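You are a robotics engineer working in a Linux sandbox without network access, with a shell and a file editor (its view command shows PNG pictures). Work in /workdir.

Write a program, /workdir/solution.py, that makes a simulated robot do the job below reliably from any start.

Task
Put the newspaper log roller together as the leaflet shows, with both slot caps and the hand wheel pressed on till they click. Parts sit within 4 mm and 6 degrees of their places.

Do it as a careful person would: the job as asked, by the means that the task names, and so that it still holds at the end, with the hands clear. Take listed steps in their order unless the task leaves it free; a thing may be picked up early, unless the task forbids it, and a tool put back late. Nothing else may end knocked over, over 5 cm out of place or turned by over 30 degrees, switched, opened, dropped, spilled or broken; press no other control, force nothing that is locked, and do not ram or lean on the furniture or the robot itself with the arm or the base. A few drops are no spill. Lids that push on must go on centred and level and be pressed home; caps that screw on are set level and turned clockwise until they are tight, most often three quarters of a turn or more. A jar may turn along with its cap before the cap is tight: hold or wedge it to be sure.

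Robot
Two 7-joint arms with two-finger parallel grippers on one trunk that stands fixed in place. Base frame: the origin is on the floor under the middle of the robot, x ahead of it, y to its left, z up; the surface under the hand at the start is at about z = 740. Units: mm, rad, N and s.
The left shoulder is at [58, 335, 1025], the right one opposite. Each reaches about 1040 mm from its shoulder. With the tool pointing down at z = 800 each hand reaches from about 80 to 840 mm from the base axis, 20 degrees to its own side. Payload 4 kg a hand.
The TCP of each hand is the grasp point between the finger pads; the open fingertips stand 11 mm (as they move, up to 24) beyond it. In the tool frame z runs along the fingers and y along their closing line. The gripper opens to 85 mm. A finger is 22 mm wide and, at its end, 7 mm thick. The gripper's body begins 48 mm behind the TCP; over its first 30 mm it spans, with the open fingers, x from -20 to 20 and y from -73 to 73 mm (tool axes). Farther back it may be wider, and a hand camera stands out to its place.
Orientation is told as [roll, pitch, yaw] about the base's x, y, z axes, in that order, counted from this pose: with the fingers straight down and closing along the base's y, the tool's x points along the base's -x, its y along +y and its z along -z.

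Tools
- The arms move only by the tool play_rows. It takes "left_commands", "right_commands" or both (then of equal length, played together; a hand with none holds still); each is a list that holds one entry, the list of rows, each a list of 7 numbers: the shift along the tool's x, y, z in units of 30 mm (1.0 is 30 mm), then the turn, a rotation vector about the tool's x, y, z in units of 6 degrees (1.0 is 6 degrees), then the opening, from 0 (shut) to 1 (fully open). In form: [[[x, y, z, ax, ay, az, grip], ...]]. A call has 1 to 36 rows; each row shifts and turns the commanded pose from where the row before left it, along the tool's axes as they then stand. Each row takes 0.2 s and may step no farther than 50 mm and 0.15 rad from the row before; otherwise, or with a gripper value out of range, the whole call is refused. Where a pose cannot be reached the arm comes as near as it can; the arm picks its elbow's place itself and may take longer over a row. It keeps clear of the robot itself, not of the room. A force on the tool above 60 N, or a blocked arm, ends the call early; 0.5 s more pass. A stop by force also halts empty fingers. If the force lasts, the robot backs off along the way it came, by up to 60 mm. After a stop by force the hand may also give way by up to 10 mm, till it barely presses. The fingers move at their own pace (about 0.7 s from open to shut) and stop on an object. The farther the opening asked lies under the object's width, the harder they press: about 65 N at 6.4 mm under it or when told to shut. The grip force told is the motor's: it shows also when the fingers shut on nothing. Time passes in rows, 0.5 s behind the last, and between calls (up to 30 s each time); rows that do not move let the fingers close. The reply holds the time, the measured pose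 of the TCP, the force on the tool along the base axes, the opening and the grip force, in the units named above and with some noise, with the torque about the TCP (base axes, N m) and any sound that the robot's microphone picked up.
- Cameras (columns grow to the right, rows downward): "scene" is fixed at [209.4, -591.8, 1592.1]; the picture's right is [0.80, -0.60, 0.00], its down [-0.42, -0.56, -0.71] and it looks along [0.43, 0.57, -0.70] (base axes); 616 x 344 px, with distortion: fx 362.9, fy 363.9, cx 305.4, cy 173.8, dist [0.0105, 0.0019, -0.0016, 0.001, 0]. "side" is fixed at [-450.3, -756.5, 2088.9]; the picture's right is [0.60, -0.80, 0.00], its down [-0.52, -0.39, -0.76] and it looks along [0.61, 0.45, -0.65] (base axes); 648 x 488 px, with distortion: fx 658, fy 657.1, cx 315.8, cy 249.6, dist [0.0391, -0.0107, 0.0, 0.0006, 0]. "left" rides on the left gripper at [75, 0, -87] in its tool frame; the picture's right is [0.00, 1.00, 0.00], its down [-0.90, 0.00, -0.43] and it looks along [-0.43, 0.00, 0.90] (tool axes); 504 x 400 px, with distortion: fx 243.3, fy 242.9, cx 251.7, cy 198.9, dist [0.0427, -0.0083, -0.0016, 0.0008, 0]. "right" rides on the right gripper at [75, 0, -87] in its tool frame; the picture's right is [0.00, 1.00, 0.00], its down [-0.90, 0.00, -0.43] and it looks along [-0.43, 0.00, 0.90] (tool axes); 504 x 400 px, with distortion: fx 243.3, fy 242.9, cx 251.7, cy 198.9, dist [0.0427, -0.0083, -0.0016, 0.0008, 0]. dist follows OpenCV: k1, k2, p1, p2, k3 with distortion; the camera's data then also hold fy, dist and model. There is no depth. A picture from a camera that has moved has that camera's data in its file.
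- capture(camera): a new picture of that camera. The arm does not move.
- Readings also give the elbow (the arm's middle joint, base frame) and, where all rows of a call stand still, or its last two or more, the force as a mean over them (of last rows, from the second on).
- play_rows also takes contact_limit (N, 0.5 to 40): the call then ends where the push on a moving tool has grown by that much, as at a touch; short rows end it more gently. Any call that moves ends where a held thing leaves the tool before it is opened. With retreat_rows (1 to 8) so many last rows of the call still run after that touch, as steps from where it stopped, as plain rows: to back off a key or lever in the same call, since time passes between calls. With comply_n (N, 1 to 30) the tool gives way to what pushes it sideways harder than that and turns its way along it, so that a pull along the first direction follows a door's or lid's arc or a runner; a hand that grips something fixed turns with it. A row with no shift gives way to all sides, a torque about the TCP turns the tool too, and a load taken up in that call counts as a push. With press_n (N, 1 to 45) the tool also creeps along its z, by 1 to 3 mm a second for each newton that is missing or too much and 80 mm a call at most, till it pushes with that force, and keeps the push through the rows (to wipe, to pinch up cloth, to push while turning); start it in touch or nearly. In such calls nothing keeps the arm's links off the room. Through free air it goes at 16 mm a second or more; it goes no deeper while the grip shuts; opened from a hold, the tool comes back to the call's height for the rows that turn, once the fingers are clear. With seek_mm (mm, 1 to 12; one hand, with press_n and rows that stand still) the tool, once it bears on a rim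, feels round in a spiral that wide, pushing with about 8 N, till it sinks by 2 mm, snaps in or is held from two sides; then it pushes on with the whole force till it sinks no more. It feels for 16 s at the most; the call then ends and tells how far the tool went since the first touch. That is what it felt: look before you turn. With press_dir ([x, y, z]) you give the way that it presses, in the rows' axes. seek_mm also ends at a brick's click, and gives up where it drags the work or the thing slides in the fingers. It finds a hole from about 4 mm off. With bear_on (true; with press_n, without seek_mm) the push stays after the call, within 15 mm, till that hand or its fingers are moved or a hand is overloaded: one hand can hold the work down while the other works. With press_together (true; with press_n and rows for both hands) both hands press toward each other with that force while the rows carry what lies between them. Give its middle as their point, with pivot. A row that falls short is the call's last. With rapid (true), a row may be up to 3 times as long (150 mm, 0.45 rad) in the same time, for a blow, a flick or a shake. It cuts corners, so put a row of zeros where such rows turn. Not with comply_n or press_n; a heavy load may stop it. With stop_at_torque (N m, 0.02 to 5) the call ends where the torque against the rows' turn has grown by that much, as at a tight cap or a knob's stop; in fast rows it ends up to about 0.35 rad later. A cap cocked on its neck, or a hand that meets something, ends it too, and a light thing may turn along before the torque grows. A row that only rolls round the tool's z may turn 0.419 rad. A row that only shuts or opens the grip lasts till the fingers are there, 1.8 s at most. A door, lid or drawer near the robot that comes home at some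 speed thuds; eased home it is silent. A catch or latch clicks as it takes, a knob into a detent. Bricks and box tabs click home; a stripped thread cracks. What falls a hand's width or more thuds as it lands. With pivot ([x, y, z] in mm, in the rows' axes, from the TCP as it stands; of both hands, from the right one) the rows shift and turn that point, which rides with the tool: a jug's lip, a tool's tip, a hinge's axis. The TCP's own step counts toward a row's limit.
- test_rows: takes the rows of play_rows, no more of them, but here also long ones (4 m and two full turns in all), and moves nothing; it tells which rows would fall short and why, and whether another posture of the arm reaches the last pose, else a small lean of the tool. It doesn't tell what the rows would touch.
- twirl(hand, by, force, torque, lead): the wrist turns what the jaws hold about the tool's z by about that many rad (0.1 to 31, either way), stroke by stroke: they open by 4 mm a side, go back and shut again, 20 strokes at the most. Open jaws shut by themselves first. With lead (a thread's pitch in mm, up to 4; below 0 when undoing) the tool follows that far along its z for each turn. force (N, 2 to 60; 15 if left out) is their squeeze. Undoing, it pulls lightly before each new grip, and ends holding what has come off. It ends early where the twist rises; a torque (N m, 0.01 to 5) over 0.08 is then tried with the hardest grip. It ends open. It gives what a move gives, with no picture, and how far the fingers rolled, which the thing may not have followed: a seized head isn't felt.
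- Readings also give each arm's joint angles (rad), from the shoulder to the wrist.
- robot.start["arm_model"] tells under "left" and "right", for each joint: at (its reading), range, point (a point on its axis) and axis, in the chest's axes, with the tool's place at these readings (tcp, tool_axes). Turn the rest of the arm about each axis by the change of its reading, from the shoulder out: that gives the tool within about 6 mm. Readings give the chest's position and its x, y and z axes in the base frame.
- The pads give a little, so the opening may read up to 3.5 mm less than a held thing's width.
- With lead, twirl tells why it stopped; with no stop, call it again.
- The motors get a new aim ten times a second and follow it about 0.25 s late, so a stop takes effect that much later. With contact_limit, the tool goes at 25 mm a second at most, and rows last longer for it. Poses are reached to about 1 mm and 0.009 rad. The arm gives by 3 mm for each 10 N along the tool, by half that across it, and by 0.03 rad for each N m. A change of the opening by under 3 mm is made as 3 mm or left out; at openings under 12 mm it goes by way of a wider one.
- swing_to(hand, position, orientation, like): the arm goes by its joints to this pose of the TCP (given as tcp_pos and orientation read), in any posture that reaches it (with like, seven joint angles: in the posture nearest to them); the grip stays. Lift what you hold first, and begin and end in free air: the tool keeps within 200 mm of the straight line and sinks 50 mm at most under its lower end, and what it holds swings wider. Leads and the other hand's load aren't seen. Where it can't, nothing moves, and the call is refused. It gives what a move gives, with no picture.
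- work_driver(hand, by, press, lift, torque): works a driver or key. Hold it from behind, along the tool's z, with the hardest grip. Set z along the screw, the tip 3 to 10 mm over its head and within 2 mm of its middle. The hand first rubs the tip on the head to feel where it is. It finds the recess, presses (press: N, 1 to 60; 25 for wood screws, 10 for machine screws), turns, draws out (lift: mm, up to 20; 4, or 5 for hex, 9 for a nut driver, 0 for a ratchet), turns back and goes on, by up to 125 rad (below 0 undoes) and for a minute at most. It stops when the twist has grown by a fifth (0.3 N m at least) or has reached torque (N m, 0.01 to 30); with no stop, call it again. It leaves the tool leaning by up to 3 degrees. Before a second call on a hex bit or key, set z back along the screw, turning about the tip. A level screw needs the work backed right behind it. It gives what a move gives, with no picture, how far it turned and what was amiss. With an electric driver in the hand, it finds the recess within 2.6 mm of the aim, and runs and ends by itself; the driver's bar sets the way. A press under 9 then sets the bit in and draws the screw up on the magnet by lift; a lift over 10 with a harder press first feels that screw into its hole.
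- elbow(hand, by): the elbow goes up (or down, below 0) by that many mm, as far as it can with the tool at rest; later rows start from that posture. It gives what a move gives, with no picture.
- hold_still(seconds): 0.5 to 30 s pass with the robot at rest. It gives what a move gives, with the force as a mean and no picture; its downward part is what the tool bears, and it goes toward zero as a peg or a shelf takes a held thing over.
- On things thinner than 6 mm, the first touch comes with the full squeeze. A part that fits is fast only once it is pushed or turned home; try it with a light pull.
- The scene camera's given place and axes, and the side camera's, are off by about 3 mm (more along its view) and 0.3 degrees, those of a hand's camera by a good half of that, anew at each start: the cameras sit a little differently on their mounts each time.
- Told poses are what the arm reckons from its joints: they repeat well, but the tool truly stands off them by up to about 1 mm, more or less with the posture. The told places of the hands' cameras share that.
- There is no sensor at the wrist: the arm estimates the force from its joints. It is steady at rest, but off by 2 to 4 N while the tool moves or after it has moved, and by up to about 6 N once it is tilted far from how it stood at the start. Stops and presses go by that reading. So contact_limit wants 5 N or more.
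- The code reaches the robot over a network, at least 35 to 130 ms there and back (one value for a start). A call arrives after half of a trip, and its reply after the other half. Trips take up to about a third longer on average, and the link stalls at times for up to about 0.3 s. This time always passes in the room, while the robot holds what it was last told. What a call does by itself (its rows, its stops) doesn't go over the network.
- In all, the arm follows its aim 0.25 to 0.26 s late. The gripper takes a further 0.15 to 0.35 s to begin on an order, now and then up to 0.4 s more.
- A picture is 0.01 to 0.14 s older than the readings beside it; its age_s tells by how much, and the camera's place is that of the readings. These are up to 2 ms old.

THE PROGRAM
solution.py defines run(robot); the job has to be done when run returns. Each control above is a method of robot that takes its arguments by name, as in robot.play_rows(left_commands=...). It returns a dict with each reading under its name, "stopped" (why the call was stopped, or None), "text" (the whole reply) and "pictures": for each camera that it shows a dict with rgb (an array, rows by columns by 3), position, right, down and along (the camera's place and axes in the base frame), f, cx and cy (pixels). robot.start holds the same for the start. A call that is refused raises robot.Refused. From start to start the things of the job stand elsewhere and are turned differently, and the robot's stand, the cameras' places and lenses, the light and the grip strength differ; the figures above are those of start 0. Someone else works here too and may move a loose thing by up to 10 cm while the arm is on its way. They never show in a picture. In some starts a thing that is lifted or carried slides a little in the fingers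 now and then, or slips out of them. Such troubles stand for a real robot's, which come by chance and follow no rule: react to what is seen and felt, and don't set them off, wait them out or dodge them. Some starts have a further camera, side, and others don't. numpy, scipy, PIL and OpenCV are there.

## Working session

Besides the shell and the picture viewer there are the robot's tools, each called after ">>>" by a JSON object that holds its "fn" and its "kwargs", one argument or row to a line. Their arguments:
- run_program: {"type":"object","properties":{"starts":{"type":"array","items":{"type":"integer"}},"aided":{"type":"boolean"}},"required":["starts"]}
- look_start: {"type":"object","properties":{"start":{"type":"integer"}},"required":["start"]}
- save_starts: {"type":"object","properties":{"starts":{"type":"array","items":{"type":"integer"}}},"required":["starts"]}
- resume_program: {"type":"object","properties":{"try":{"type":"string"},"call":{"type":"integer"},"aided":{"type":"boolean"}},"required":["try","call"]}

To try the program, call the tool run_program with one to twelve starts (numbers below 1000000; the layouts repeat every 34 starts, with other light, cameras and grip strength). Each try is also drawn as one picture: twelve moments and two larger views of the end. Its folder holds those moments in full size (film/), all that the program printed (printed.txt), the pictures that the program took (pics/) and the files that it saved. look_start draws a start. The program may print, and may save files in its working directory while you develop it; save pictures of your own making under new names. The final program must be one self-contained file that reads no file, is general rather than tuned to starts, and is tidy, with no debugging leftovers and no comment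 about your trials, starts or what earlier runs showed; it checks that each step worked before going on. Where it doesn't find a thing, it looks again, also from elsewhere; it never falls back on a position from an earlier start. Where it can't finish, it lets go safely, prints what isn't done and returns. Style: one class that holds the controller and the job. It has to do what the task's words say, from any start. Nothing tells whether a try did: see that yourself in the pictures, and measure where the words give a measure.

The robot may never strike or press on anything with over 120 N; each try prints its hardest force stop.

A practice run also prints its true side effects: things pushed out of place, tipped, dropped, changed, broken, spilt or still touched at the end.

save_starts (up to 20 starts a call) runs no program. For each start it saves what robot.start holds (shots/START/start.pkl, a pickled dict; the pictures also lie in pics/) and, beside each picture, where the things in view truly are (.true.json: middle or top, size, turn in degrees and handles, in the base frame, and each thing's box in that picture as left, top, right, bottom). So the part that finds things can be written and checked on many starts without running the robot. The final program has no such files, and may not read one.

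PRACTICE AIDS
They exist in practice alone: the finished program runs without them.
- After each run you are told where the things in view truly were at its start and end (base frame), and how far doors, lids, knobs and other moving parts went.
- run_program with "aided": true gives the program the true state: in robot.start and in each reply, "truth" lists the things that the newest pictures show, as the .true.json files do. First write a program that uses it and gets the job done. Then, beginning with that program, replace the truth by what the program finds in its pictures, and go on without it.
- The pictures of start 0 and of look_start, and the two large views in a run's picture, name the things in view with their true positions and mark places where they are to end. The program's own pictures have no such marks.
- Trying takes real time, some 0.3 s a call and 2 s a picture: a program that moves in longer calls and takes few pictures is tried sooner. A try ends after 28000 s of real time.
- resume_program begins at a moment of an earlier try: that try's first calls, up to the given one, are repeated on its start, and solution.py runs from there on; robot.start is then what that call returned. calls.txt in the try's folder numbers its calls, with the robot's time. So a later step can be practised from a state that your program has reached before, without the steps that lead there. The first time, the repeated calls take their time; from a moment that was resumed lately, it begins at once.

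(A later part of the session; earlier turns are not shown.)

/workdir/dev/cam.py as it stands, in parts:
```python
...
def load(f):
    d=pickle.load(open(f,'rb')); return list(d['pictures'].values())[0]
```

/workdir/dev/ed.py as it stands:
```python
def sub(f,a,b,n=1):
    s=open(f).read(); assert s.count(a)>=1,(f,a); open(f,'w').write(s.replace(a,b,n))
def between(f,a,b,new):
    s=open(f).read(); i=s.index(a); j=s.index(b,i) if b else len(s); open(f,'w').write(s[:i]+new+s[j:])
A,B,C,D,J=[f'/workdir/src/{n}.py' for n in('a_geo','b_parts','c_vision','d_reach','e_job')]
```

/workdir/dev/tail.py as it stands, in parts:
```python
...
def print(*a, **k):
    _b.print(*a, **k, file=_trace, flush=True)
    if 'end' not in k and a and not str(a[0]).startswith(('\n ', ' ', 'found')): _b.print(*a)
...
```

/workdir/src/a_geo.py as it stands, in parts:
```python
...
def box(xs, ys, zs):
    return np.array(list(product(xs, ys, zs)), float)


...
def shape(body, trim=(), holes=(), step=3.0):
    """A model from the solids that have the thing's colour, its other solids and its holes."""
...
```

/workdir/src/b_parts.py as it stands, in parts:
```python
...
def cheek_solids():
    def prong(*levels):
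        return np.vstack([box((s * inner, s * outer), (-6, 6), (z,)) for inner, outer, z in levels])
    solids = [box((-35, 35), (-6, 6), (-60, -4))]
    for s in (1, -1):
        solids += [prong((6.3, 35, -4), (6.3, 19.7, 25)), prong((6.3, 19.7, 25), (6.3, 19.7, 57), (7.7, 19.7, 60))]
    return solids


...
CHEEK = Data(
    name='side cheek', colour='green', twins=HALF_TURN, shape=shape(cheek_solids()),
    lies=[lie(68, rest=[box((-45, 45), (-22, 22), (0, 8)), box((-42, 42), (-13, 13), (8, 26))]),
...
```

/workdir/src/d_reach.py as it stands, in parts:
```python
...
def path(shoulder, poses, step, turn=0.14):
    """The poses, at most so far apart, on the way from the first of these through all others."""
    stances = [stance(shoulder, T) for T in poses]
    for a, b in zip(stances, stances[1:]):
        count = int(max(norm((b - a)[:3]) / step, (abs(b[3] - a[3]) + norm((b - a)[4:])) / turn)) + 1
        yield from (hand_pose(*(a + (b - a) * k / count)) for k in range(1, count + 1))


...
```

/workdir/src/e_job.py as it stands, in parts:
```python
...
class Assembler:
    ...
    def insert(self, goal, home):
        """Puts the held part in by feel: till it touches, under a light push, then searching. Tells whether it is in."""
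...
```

View /workdir/view/a.png

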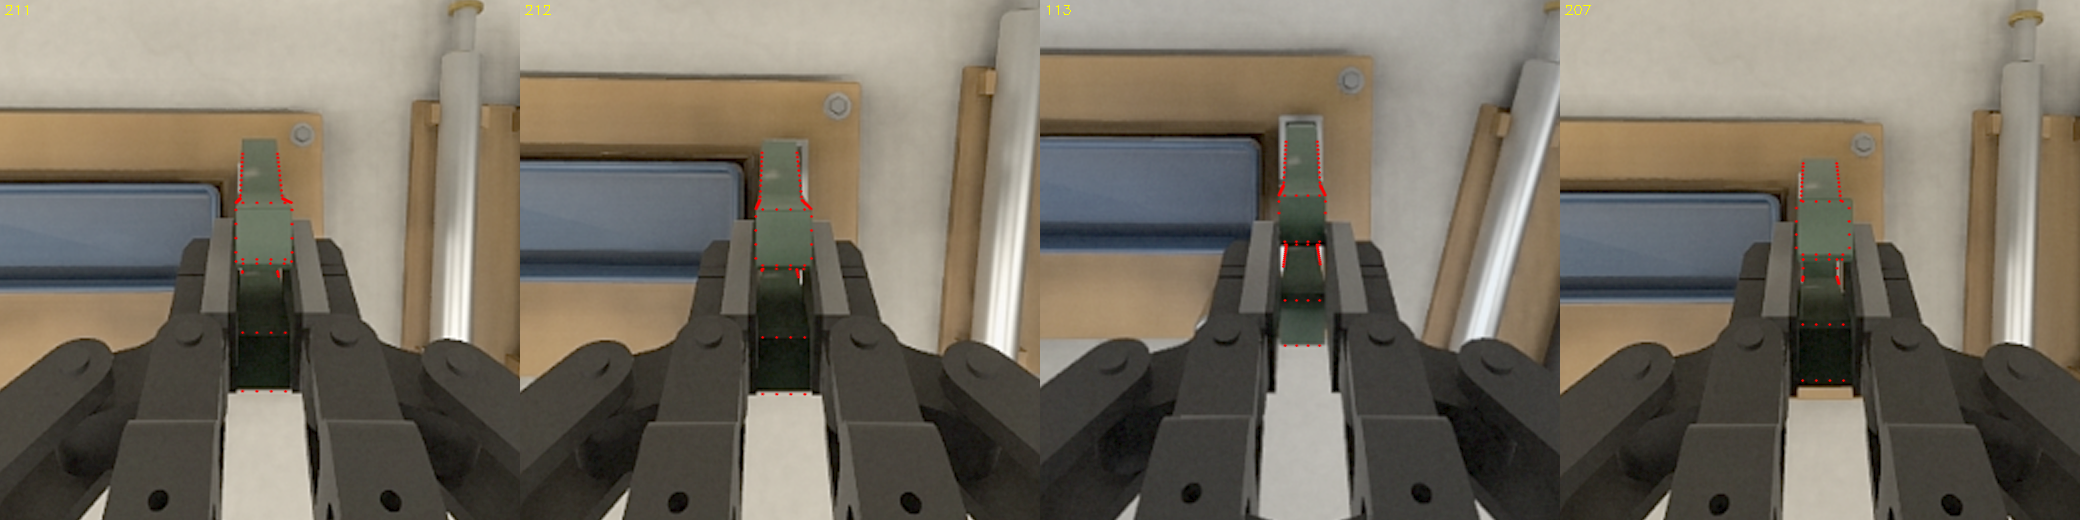

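```bash
cd /workdir && python3 - <<'E'
import sys; sys.path.insert(0,'dev')
from ed import *
sub(B,"solids = [box((-35, 35), (-6, 6), (-60, -4))]","solids = [box((-6.3, 6.3), (-6, 6), (-60, -4))]")
sub(B,"solids += [prong((6.3, 35, -4), (6.3, 19.7, 25)), prong","solids += [prong((6.3, 35, -60), (6.3, 35, -4), (6.3, 19.7, 25)),\n                   prong")
sub(B,"shape(cheek_solids())","shape(cheek_solids(), step=2)")
E
python3 dev/bl.py cheek; DOUBT=1 python3 dev/bl.py cheek; python3 - <<'E'
import pickle,numpy as np
R=pickle.load(open('/tmp/bl.pkl','rb'))
print([(r['i'],r['tilt'],round(float(r['est_tilt']),1),r['e'].round(1).tolist()) for r in R if abs(r['tilt']-r['est_tilt'])>1.3])
E
grep -n "body\[0\]" src/*.py
```

```text
e cheek n67 rel [-0.2 -0.5  1.1]+-[1.8 0.6 2.4] own [-0.   0.2  0.9]+-[1.8 0.7 2.3] slide [-0.5  0.2  0.4]+-[2.1 0.7 4.4] >1.5:0.12 0.28s
      14 112=020_14:[2,0,16] 207=020_18:[1,-1,-5] 209=020_18:[-1,-1,-5] 210=020_18:[-1,-1,-5] 211=020_18:[-6,-1,2]t7/1 212=020_18:[-8,-1,2] 213=020_18:[-8,0,1] 214=020_18:[-8,-1,1] 299=020_22:[7,-1,1]t9/0 300=020_22:[9,0,-1]t11/2 301=020_22:[13,-1,-3]t16/1 302=020_22:[14,-1,-2]t16/1 303=020_22:[13,-1,-2]t15/1 304=020_22:[13,0,-3]t16/1
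e cheek n67 rel [-0.2 -0.5  1.2]+-[1.  0.6 1.1] own [0.  0.2 1. ]+-[1.  0.7 0.9] slide [-0.5  0.2  0.4]+-[2.1 0.7 4.4] >1.5:0.10 1.15s
      5 113=020_14:[-3,0,1] 208=020_18:[-3,-2,1] 294=020_22:[-4,-1,2] 298=020_22:[-1,0,4] 304=020_22:[0,0,4]t16/16
[(112, 0, 2.9, [-1.5, -0.2, 2.0]), (113, 0, 3.5, [-2.7, -0.3, 0.9]), (207, 0, 2.0, [-0.9, -1.3, -1.2]), (208, 1, 2.6, [-3.3, -2.1, 1.3]), (294, 1, 4.5, [-4.3, -1.0, 2.1]), (297, 0, 1.3, [-1.0, -0.6, 3.2]), (303, 15, 16.5, [-2.2, -0.5, 2.4])]
src/d_reach.py:117:        corners = carry(inv(poses[-1][0]), kind.shape.body[0]) - CAMERA
```

```bash
cd /workdir; wc -l src/*.py; cat src/a_geo.py; cat src/b_parts.py
```

```text
  141 src/a_geo.py
  182 src/b_parts.py
  510 src/c_vision.py
  192 src/d_reach.py
  432 src/e_job.py
 1457 total
"""Puts the newspaper log roller together as its leaflet shows.

Every thing is a few convex solids. The hand cameras find it by its colour and
outline and measure it by its edges. A grasp is chosen that suits both the
place where a part lies and the place where it belongs; over that place the
part is measured again in the fingers, and then it is lowered by feel.
Units are mm, rad and N; a pose is a 4 x 4 matrix in the robot's base frame.
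"""
from functools import lru_cache
from itertools import cycle, product
from types import SimpleNamespace as Data

import cv2
import numpy as np
from numpy.linalg import inv, norm
from scipy.spatial import ConvexHull
from scipy.spatial.transform import Rotation

TABLE = 740.0
TABLE_AREA = ((250, 1000), (-720, 720))
UP = np.array([0.0, 0.0, 1.0])
HANDS = ('left', 'right')


# Poses and solids

def pose(shift=(0, 0, 0), turn=(0, 0, 0)):
    """The pose with this origin and this rotation vector."""
    T = np.eye(4)
    T[:3, :3] = cv2.Rodrigues(np.array(turn, float))[0]
    T[:3, 3] = shift
    return T


def turned(axis, degrees):
    return pose(turn=np.eye(3)[axis] * np.radians(degrees))


def shifted(T, shift):
    return pose(shift) @ T


def carry(T, points):
    return np.asarray(points, float) @ T[:3, :3].T + T[:3, 3]


def turn_of(T):
    return Rotation.from_matrix(T[:3, :3]).as_rotvec()


def apart(A, B):
    """The distance and the angle in degrees between two poses."""
    return norm(A[:3, 3] - B[:3, 3]), np.degrees(norm(turn_of(inv(A) @ B)))


def box(xs, ys, zs):
    return np.array(list(product(xs, ys, zs)), float)


def rod(axis, centre, radius, ends, sides=24):
    angles = np.arange(sides) * 2 * np.pi / sides
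    radius /= np.sqrt(np.cos(np.pi / sides))
    ring = centre + radius * np.c_[np.cos(angles), np.sin(angles)]
    return np.vstack([np.insert(ring, axis, end, axis=1) for end in ends])


def rim(outer, inner, zs, y=0):
    """Four walls round a rectangle, given by its outer and inner half sizes."""
    return ([box((-outer[0], outer[0]), (y + s * inner[1], y + s * outer[1]), zs) for s in (1, -1)]
            + [box((s * inner[0], s * outer[0]), (y - inner[1], y + inner[1]), zs) for s in (1, -1)])


def faces(solid):
    planes = ConvexHull(solid).equations
    return planes[np.unique(planes.round(5), axis=0, return_index=True)[1]]


def edge_samples(solid, step):
    """Rows of: a point on an edge, the edge's direction, both faces' normals, a weight."""
    hull = ConvexHull(solid)
    rows = []
    for face, neighbours in enumerate(hull.neighbors):
        for k, other in enumerate(neighbours):
            first, second = hull.equations[face, :3], hull.equations[other, :3]
            if other > face and first @ second < 0.99999:
                a, b = solid[np.delete(hull.simplices[face], k)]
                length = norm(b - a)
                count = max(1, int(length / step))
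                rows += [[*(a + (i + 0.5) / count * (b - a)), *((b - a) / length), *first, *second,
                          min(1, length / step)] for i in range(count)]
    return np.array(rows)


def shape(body, trim=(), holes=(), step=3.0):
    """A model from the solids that have the thing's colour, its other solids and its holes."""
    solids = [*body, *trim]
    planes = [faces(solid) for solid in solids]
    rows = [edge_samples(hole, step) for hole in holes]
    for solid, own in zip(solids, planes):
        edges = edge_samples(solid, step)
        for other in planes:
            if other is not own:
                edges = edges[(edges[:, :3] @ other[:, :3].T + other[:, 3]).max(1) > 0.01]
        rows.append(edges)
    rows = np.vstack(rows)
    corners = np.vstack(body)
    low, high = corners.min(0), corners.max(0)
    inside = np.random.default_rng(0).uniform(low, high, (6000, 3))
    inside = inside[gap(stack(planes[:len(body)]), inside) < -0.5][:150]
    return Data(body=body, solids=solids, planes=planes, walls=stack(planes), core=inside,
                points=rows[:, :3], along=rows[:, 3:6], normals=(rows[:, 6:9], rows[:, 9:12]),
                weight=rows[:, 12], smooth=(rows[:, 6:9] * rows[:, 9:12]).sum(1) > 0.85,
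                extent=high - low, centre=(low + high) / 2, radius=norm(np.vstack(solids) - (low + high) / 2, axis=1).max())


def stack(planes):
    """The face planes of several convex solids, made ready for gap() and hidden()."""
    return Data(planes=np.vstack(planes), starts=np.cumsum([0] + [len(p) for p in planes[:-1]]))


def walls_of(things):
    """The faces of these things, in the base frame."""
    return stack([planes @ back for thing in things for back in [inv(thing.T)] for planes in thing.shape.planes])


def gap(walls, points):
    """How far each point is at least from the solids; below zero inside one."""
    heights = points @ walls.planes[:, :3].T + walls.planes[:, 3]
    return np.maximum.reduceat(heights, walls.starts, axis=1).min(1)


def hidden(walls, points, eye, grow):
    """Which points the solids, grown by so much, hide from the eye."""
    near = points @ walls.planes[:, :3].T + walls.planes[:, 3] - grow
    far = walls.planes[:, :3] @ eye + walls.planes[:, 3] - grow
    crossing = near / np.where(near == far, 1, near - far)
    enters = np.where(near > 0, np.where(far > 0, 2, crossing), 0)
    leaves = np.where((near <= 0) & (far > 0), crossing, 1)
    return (np.maximum.reduceat(enters, walls.starts, axis=1)
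            < np.minimum.reduceat(leaves, walls.starts, axis=1)).any(1)


# The things of the job, each in the axes that it has on the finished machine:
# x away from the robot, y along the shafts to the left, z up.

def cheek_solids():
    def prong(*levels):
        return np.vstack([box((s * inner, s * outer), (-6, 6), (z,)) for inner, outer, z in levels])
    solids = [box((-6.3, 6.3), (-6, 6), (-60, -4))]
    for s in (1, -1):
        solids += [prong((6.3, 35, -60), (6.3, 35, -4), (6.3, 19.7, 25)),
                   prong((6.3, 19.7, 25), (6.3, 19.7, 57), (7.7, 19.7, 60))]
    return solids


def base_shape():
    trim = rim((32, 95), (29, 92), (18, 23))
    for s in (1, -1):
        trim += rim((39.3, 10.3), (35.5, 6.5), (18, 38), s * 112)
        trim += [rod(2, (-60, s * 70), 8, (18, 62)), rod(2, (-60, s * 70), 4, (62, 78))]
        trim += [rod(2, (x, s * 138), 7, (18, 19), 16) for x in (-72.5, 57.5)]
    return shape([box((-85, 70), (-150, 150), (0, 18))], trim, step=4)


def leaflet_shape():
    """The leaflet's stand, known by the two large pictures at the foot of its sheet."""
    sheet = pose((-96.5, 0, 0)) @ turned(1, -63)
    pictures = ([(16, -32), (16, -163), (86, -163), (86, -32)],
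                [(48, 151), (16, 79), (39, 51), (71, 69), (95, 125)])
    body = [carry(sheet, [(*corner, z) for corner in outline for z in (0, -1.5)]) for outline in pictures]
    stand = np.vstack([box((-95.5, 96.5), (-210, 210), (0,)), box((39,), (-210, 210), (264,))])
    return shape(body, [stand], step=8)


def lie(height, turn=np.eye(4), rest=None):
    """A way to lie: the height of the thing's middle, its attitude, and the rest under it."""
    rest = rest and Data(name='rest', colour='wood', shape=shape(rest, step=20))
    return Data(T=pose((0, 0, height)) @ turn, rest=rest)


def grip(axis, width, points, bites, squeeze=85):
    """A way to hold: the closing axis, where the pads meet it, and how far the tips go past, the best first."""
    return Data(axis=axis, width=width, points=points, bites=bites, shut=max(width - squeeze, 0))


def along_y(offsets, z=0):
    return [(0, y, z) for y in sorted({*offsets, *np.negative(offsets)})]


def trough_shape():
    def outline(x, y, z):
        return np.vstack([box((-x, x), (2.5 - y, y - 2.5), (z,)), box((2.5 - x, x - 2.5), (-y, y), (z,))])
    return shape([np.vstack([outline(26.8, 89.8, -14), outline(27.35, 90.3, 14)])], holes=[box((-25, 25), (-88, 88), (-14, 14.1))])


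def barrel(radius):
    return np.vstack([rod(1, (0, 0), radius, (-103.5, 103.5)), rod(1, (0, 0), radius - 1.5, (-105, 105))])


def shaft_rest(top):
    return [box((-26, 26), (-80, 80), (0, 8))] + [box((-21, 21), (s * 66, s * 80), (8, top)) for s in (1, -1)]


SAME = np.eye(4)
HALF_TURN = [SAME, turned(2, 180)]
ROUND = [turned(1, 15 * k) for k in range(24)]
ON_SIDE, ON_FACE, ON_BACK, UPSIDE_DOWN = turned(1, 90), turned(0, -90), turned(0, 90), turned(1, 180)

BASE = Data(name='base', colour='wood', shape=base_shape(), lies=[lie(0)], twins=[SAME])
LEAFLET = Data(name='leaflet', colour='print', shape=leaflet_shape(), lies=[lie(0)], twins=[SAME])
TROUGH = Data(
    name='water trough', colour='blue', twins=HALF_TURN, shape=trough_shape(), lies=[lie(14)],
    grips=[grip(0, 55, along_y((0, 12, 35, 70), 5), (10, 5, 0, -2.5), squeeze=5)])
CHEEK = Data(
    name='side cheek', colour='green', twins=HALF_TURN, shape=shape(cheek_solids(), step=2),
    lies=[lie(68, rest=[box((-45, 45), (-22, 22), (0, 8)), box((-42, 42), (-13, 13), (8, 26))]),
          lie(60), lie(6, ON_BACK), lie(35, ON_SIDE)],
    grips=[grip(1, 12, [(0, 0, 45)], (14, 7)), grip(0, 70, [(0, 0, -16), (0, 0, -45)], (8, 3, 0, -3)),
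           grip(0, 40, [(0, 0, 40)], (8, 3, 0, -3))])
SPINDLE = Data(
    name='winding spindle', colour='steel', twins=ROUND,
    shape=shape([barrel(11), rod(1, (0, 0), 6, (105, 121)), rod(1, (0, 0), 6, (-148.5, -105))],
                [rod(1, (0, 0), 9, (-134.7, -131.4))]),
    lies=[lie(19, rest=shaft_rest(19)), lie(11)],
    grips=[grip(0, 22, along_y((0, 10, 20, 50, 90)), (8.5, 6, 3))])
ROLLER = Data(
    name='pressure roller', colour='dark', twins=[a @ b for a in HALF_TURN for b in ROUND],
    shape=shape([barrel(16)], [rod(1, (0, 0), 6, (s * 105, s * 121.8)) for s in (1, -1)]),
    lies=[lie(24, rest=shaft_rest(24)), lie(16)],
    grips=[grip(0, 32, along_y((0, 10, 20, 50, 90)), (12, 8, 4))])
CAP = Data(
    name='slot cap', colour='dark', twins=HALF_TURN, shape=shape([box((-23.2, 23.2), (-9.3, 9.3), (-7.9, 7.9))], step=2),
    lies=[lie(8), lie(9.5, ON_BACK), lie(8, UPSIDE_DOWN), lie(23.5, ON_SIDE)],
    grips=[grip(1, 19, [(0, 0, 0)], (5.5, 2, -1, -4)), grip(0, 47, [(0, 0, 0)], (5.5, 2, -1, -4))])
BOARD = Data(
    name='feed board', colour='wood', twins=[a @ b for a in HALF_TURN for b in (SAME, UPSIDE_DOWN)],
    shape=shape([box((-18, 18), (-95, 95), (-6, 6))], holes=[rod(2, (0, s * 70), 4.3, (-6.1, 6.1)) for s in (1, -1)]),
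    lies=[lie(6), lie(18, ON_SIDE)],
    grips=[grip(0, 36, along_y((0, 12, 30, 80)), (4.3, 1))])
WHEEL = Data(
    name='hand wheel', colour='yellow', twins=ROUND,
    shape=shape([rod(1, (0, 0), 26, (-16, 1), 32), rod(1, (0, 0), 12, (1, 16))], holes=[rod(1, (0, 0), 7.5, (8, 16.1))]),
    lies=[lie(32, rest=[box((-35, 35), (-42, 28), (0, 8)), box((-25, 25), (-24, 8), (8, 18))]),
          lie(16, ON_BACK), lie(16, ON_FACE), lie(26)],
    grips=[grip(0, 52, [(0, -7.5, 0)], (11, 6, 2, -1))])


COLLAR = np.array([(x, y, 0) for x in (-7, 0, 7) for y in range(-137, -128)], float)


def goal_for(kind, T, depth=0, way=-UP, click=False, let_go=0, lie=None):
    """Where a part is to go, the depth and way it goes in, and how far short of it the fingers open.

    A goal with a lie is a stopover on the table.
    """
    return Data(kind=kind, T=T, depth=depth, way=np.array(way, float), click=click, let_go=let_go, lie=lie)


STEPS = [goal_for(TROUGH, pose((0, 0, 32)), 5),
         goal_for(CHEEK, pose((0, -112, 78)), 20),
         goal_for(CHEEK, pose((0, 112, 78)), 20),
         goal_for(SPINDLE, pose((0, 0, 80)), 69),
         goal_for(ROLLER, pose((0, 0, 107)), 47),
         goal_for(CAP, pose((0, -112, 136)), 10, click=True),
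         goal_for(CAP, pose((0, 112, 136)), 10, click=True),
         goal_for(BOARD, pose((-60, 0, 69)), 15, let_go=9),
         goal_for(WHEEL, pose((0, -151, 80)), 14, way=(0, 1, 0), click=True)]


def thing_at(kind, T, way=None, score=1):
    """A thing of this kind in this pose, and the way it lies on the table if it does."""
    return Data(kind=kind, shape=kind.shape, T=T, way=way, score=score)


def rests_of(things):
    """The holders and rests that these things lie on."""
    return [thing_at(thing.way.rest, thing.T @ inv(thing.way.T)) for thing in things if thing.way and thing.way.rest]


# The gripper, in the tool's axes

CAMERA = np.array([75.0, 0.0, -87.0])


def tip_reach(opening):
    """How far the fingertips stand beyond the TCP."""
    return 11 + 53.9 * (np.sqrt(1 - ((opening / 2 - 5.1) / 57) ** 2) - 0.755)


@lru_cache(None)
def gripper_shape(opening):
    """What the gripper hides from its own camera."""
    tip, half = tip_reach(opening), opening / 2
    solids = [np.vstack([box((-20, 20), (-20, 20), (-53,)), box((-38, 38), (-34, 34), (-70, -160))])]
    for s in (1, -1):
        def slab(x, ys, zs):
            return box((-x, x), s * np.array(ys), zs)
        solids += [slab(11, (half, half + 6.5), (tip - 37.5, tip)),
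                   np.vstack([slab(7, (half + 6, half + 11), (tip - 7,)), slab(13, (half + 2, half + 13), (tip - 40, tip - 50))]),
                   np.vstack([slab(13, (half + 2, half + 13), (tip - 50,)), slab(20, (5, 22), (-80,))]),
                   np.vstack([slab(13, (half + 10, half + 27), (tip - 45,)), slab(13, (half + 31.5,), (tip - 50,)),
                              slab(13, (25, 60 + opening / 7), (-62 - opening / 5, -90))])]
    return Data(solids=solids, planes=[faces(solid) for solid in solids])


@lru_cache(None)
def hand_points(opening):
    """Points all over the gripper, its camera and the wrist, to keep them clear of things."""
    housing = [box((-59, 105), (-20, 20), (-78, -118)), box((0, 75), (-47, 47), (-135, -160)),
               rod(2, (0, 0), 52, (-160, -360), 8)]
    return np.vstack([*(solids := gripper_shape(opening).solids + housing),
                      *(edge_samples(solid, 7 + 13 * (np.ptp(solid) > 200))[:, :3] for solid in solids)])


def pad_shape(opening):
    """The outline of the two finger pads, by which a hand camera is calibrated."""
    tip, sides = tip_reach(opening), np.array([0.1, 7.2]) + opening / 2
    pads = shape([np.vstack([box((-11, 11), s * sides, (tip - 37.5, tip - 3.5)), box((-7.5, 7.5), s * sides, (tip,))])
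                  for s in (1, -1)], step=1.5)
    pads.smooth[:] = True
    pads.weight *= pads.points[:, 2] > tip - 36
    return pads
```

```bash
cd /workdir; cat src/d_reach.py
```

```text
# Reaching and holding

DOWN = np.diag([-1.0, 1.0, -1.0, 1.0])
UPPER_ARM, FOREARM, WRIST = 420.7, 314.4, 309.5
OPEN = 85
SKEWS = np.array([0, 4, -4, 8, -8, 12, -12, 16, -16])
SKEW_TURNS = [np.array([turned(axis, skew) for skew in SKEWS]) for axis in (0, 1)]


def hand_pose(x, y, z, yaw, lean_x=0, lean_y=0):
    """The tool's pose: fingers down, turned by yaw, then leaned about the base's x and y."""
    return pose((x, y, z), (lean_x, lean_y, 0)) @ pose(turn=(0, 0, yaw)) @ DOWN


def arm_state(shoulder, tools):
    """For tool poses: the way from shoulder to wrist, the yaw that suits the wrist best, and the twist from it."""
    arm = tools[..., :3, 3] - WRIST * tools[..., :3, 2] - shoulder
    easy = np.arctan2(arm[..., 1], arm[..., 0]) + np.pi
    yaw = np.arctan2(-tools[..., 1, 0] - tools[..., 0, 1], tools[..., 1, 1] - tools[..., 0, 0])
    return arm, easy, (yaw - easy + np.pi) % (2 * np.pi) - np.pi


def stance(shoulder, T):
    """The arguments of hand_pose() for this pose, with the yaw that the wrist can reach."""
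    _, easy, twist = arm_state(shoulder, T)
    lean = np.cross(T[:3, 2], UP)
    lean *= np.arctan2(norm(lean), -T[2, 2]) / (norm(lean) + 1e-12)
    return np.r_[T[:3, 3], easy + twist, lean[:2]]


def corner(a, b, opposite):
    """The angle between two sides of a triangle."""
    return np.arccos(np.clip((a * a + b * b - opposite * opposite) / (2 * a * b), -1, 1))


def strain(shoulder, tools, most_twist=2.6):
    """How awkward these tool poses are for the arm; infinite where it cannot take them, or only with its elbow upright."""
    arm, _, twist = arm_state(shoulder, tools)
    stretch, level = norm(arm, axis=-1), norm(arm[..., :2], axis=-1)
    rise = np.arctan2(arm[..., 2], level)
    upper, fore = rise + corner(UPPER_ARM, stretch, FOREARM), rise - corner(FOREARM, stretch, UPPER_ARM)
    outward = (arm[..., :2] * tools[..., :2, 2]).sum(-1) / level
    bend = np.arccos(np.clip(np.cos(fore) * outward + np.sin(fore) * tools[..., 2, 2], -1, 1))
    lean = np.arccos(np.clip(-tools[..., 2, 2], -1, 1))
    possible = ((stretch > 290) & (stretch < 726) & (upper < 1.42) & (bend > 0.25) & (bend < 1.97)
                & (lean < 1.15) & (np.abs(twist) < most_twist))
    return np.where(possible, (lean / 0.45) ** 2 + (twist / 2.2) ** 4 + np.maximum(stretch - 690, 0) / 50, np.inf)


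def reaches(shoulder, T):
    return np.isfinite(strain(shoulder, T, np.pi))


def within_reach(shoulder, T):
    """This pose, leaned outward or inward as far as the arm needs it; unchanged if no lean helps."""
    axis = np.cross(T[:3, 3] - shoulder, UP)
    leans = np.outer(sorted(0.04 * np.arange(-15, 28), key=abs), axis / norm(axis))
    leaned = np.tile(T, (len(leans), 1, 1))
    leaned[:, :3, :3] = Rotation.from_rotvec(leans).as_matrix() @ T[:3, :3]
    return leaned[reaches(shoulder, leaned).argmax()]


def path(shoulder, poses, step, turn=0.14):
    """The poses, at most so far apart, on the way from the first of these through all others."""
    stances = [stance(shoulder, T) for T in poses]
    for a, b in zip(stances, stances[1:]):
        count = int(max(norm((b - a)[:3]) / step, (abs(b[3] - a[3]) + norm((b - a)[4:])) / turn)) + 1
        yield from (hand_pose(*(a + (b - a) * k / count)) for k in range(1, count + 1))


def clearance(points, tools, things):
    """How near these points of the hand come to the things and the table, in any of these tool poses."""
    least = np.inf
    for tool in tools:
        placed = carry(tool, points)
        least = min(least, placed[:, 2].min() - TABLE)
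        for thing in things:
            local = carry(inv(thing.T), placed)
            near = norm(local - thing.shape.centre, axis=1) < thing.shape.radius + 30
            if near.any():
                least = min(least, gap(thing.shape.walls, local[near]).min())
    return least


def route_for(shoulder, start, target, load, things):
    """That way to the target, straight or from one of its sides, on which the load passes the fewest tall things."""
    hazards = [(walls_of([thing]), corners[:, 2].min(), corners[:, 2].max() - TABLE)
               for thing in things for corners in [carry(thing.T, np.vstack(thing.shape.solids))]]

    def risk(route):
        shadows = np.vstack([carry(T, load) for T in route]) * (1, 1, 0)
        near = [(2 + top / 15) * np.clip(1 - gap(walls, shadows + UP * (foot + 4)).reshape(len(route), -1).min(1) / 50, 0, 1)
                for walls, foot, top in hazards]
        off_limits = [not reaches(shoulder, within_reach(shoulder, T)) for T in route[::3]]
        return len(route) + np.max(near, axis=0).sum() + 30 * sum(off_limits)

    sides = [shifted(target, carry(turned(2, yaw), (distance, 0, 0))) for yaw, distance in product(range(0, 360, 45), (110, 190))]
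    detours = [[], *([side] for side in sides), *([shifted(start, (side - start)[:3, 3]), side] for side in sides)]
    return min(([start, *path(shoulder, [start, *detour, target], 25)] for detour in detours), key=risk)


def grasps(kind, hold):
    """The tool's poses in a part's axes for this way to hold it, square and askew, each with a cost.

    A grasp is watched if the hand's camera sees the part's end.
    """
    across = np.eye(3)[hold.axis]
    poses, costs, watched = [], [], []
    for point, (rank, bite), side, angle in product(hold.points, enumerate(hold.bites), (1, -1), range(0, 360, 6)):
        z = turned(hold.axis, angle)[:3, :3] @ -UP
        T = pose(z * (bite - tip_reach(hold.width)))
        T[:3, :3] = np.column_stack([np.cross(side * across, z), side * across, z])
        poses.append(shifted(SKEW_TURNS[1 - hold.axis] @ T, point))
        costs.append(rank + abs(point[1]) / 30 + (hold is not kind.grips[0]))
        corners = carry(inv(poses[-1][0]), kind.shape.body[0]) - CAMERA
        watched.append((corners[:, 0] < 0.16 * corners[:, 2]).all())
    return Data(hold=hold, T=np.array(poses), cost=np.array(costs), watched=np.array(watched))


def effort(shoulder, width, tools, shift):
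    """The strain of gripping in these poses and of moving on by the shift; infinite where the table is in the way."""
    result = np.maximum(strain(shoulder, tools), strain(shoulder, shifted(tools, shift)))
    points = hand_points(width)
    possible = tools[np.isfinite(result)]
    lowest = (possible[:, 2, :3] @ points[ConvexHull(points).vertices].T).min(1) + possible[:, 2, 3]
    result[np.isfinite(result)] += np.where(lowest > TABLE + 1.5, 0, np.inf)
    return result


def plans(shoulders, ways, part, goal):
    """The grasps with which an arm reaches both the part and its goal, each with its easiest poses at both ends.

    A part on the bare table may be taken with the pads a little askew; it mostly rights itself between them.
    """
    twins = np.array(part.kind.twins)
    count = len(SKEWS) if part.way and not part.way.rest else 1
    for way, hand in product(ways, HANDS):
        ends = effort(shoulders[hand], way.hold.width, goal.T @ twins @ way.T[:, :1], -goal.way * (goal.depth + 7))
        usable = np.flatnonzero(np.isfinite(ends.min(1)) & (way.watched | bool(goal.lie)))
        takes = (twins[:, None] @ way.T[usable, None, :count]).reshape(len(usable), len(twins) * count, 4, 4)
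        starts = effort(shoulders[hand], way.hold.width, part.T @ takes, UP * 25) + np.tile((SKEWS[:count] / 5) ** 2, len(twins))
        for k, take, start in zip(usable, takes, starts):
            if np.isfinite(least := way.cost[k] + start.min() + ends[k].min() + apart(part.T, goal.T)[0] / 100):
                yield Data(hand=hand, shoulder=shoulders[hand], part=part, goal=goal, hold=way.hold, grasp=way.T[k, 0], cost=least,
                           takes=[(start[i] - start.min(), take[i], way.T[k, i % count]) for i in np.argsort(start)[:4]],
                           twins=[(ends[k, i] - ends[k].min(), twins[i]) for i in np.argsort(ends[k])[:4]])


def completed(plan, things, openings):
    """Gives the plan its easiest poses in which the hand touches nothing else; None if there are none.

    For each pose that was tried on the part, openings keeps how wide the fingers can be there.
    """
    width, goal = plan.hold.width, plan.goal
    others = [thing for thing in things if thing is not plan.part]
    rise = [UP * height for height in (0, 12, 30, 60)]

    def free(opening, tool, shifts, obstacles, margin):
        return all(clearance(hand_points(opening), [shifted(tool, shift)], obstacles) > margin for shift in shifts)

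    def widest(tool):
        if tool.tobytes() not in openings:
            sizes = np.minimum(width + np.array([26, 18, 12]), OPEN).tolist() * free(width, tool, rise[:1], others, 1.5)
            openings[tool.tobytes()] = next((size for size in sizes if free(size, tool, rise, things, 2)), None)
        return openings[tool.tobytes()]

    def arrives(twin, grasp):
        tool = shifted(goal.T @ twin @ grasp, UP * goal.let_go)
        return reaches(plan.shoulder, tool) and free(width + 5, tool, rise + [-goal.way * (goal.depth + 7)], others, 1.5)

    for first, plan.take, askew in plan.takes:
        if first < np.inf and (opening := widest(plan.part.T @ plan.take)):
            options = [plan.grasp] + [askew] * (not np.allclose(askew, plan.grasp))
            for second, plan.twin in plan.twins:
                if second < np.inf and all(arrives(plan.twin, grasp) for grasp in options):
                    plan.opening, plan.gripped, plan.cost = opening, list(inv(options)), plan.cost + first + second
                    return plan
            break
    return None


def easiest(options, things, openings):
    """The completed plan of the least cost among these, or None."""
    best = None
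    for plan in sorted(options, key=lambda option: option.cost)[:2000]:
        if best and plan.cost >= best.cost:
            break
        if completed(plan, things, openings) and (best is None or plan.cost < best.cost):
            best = plan
    return best
```

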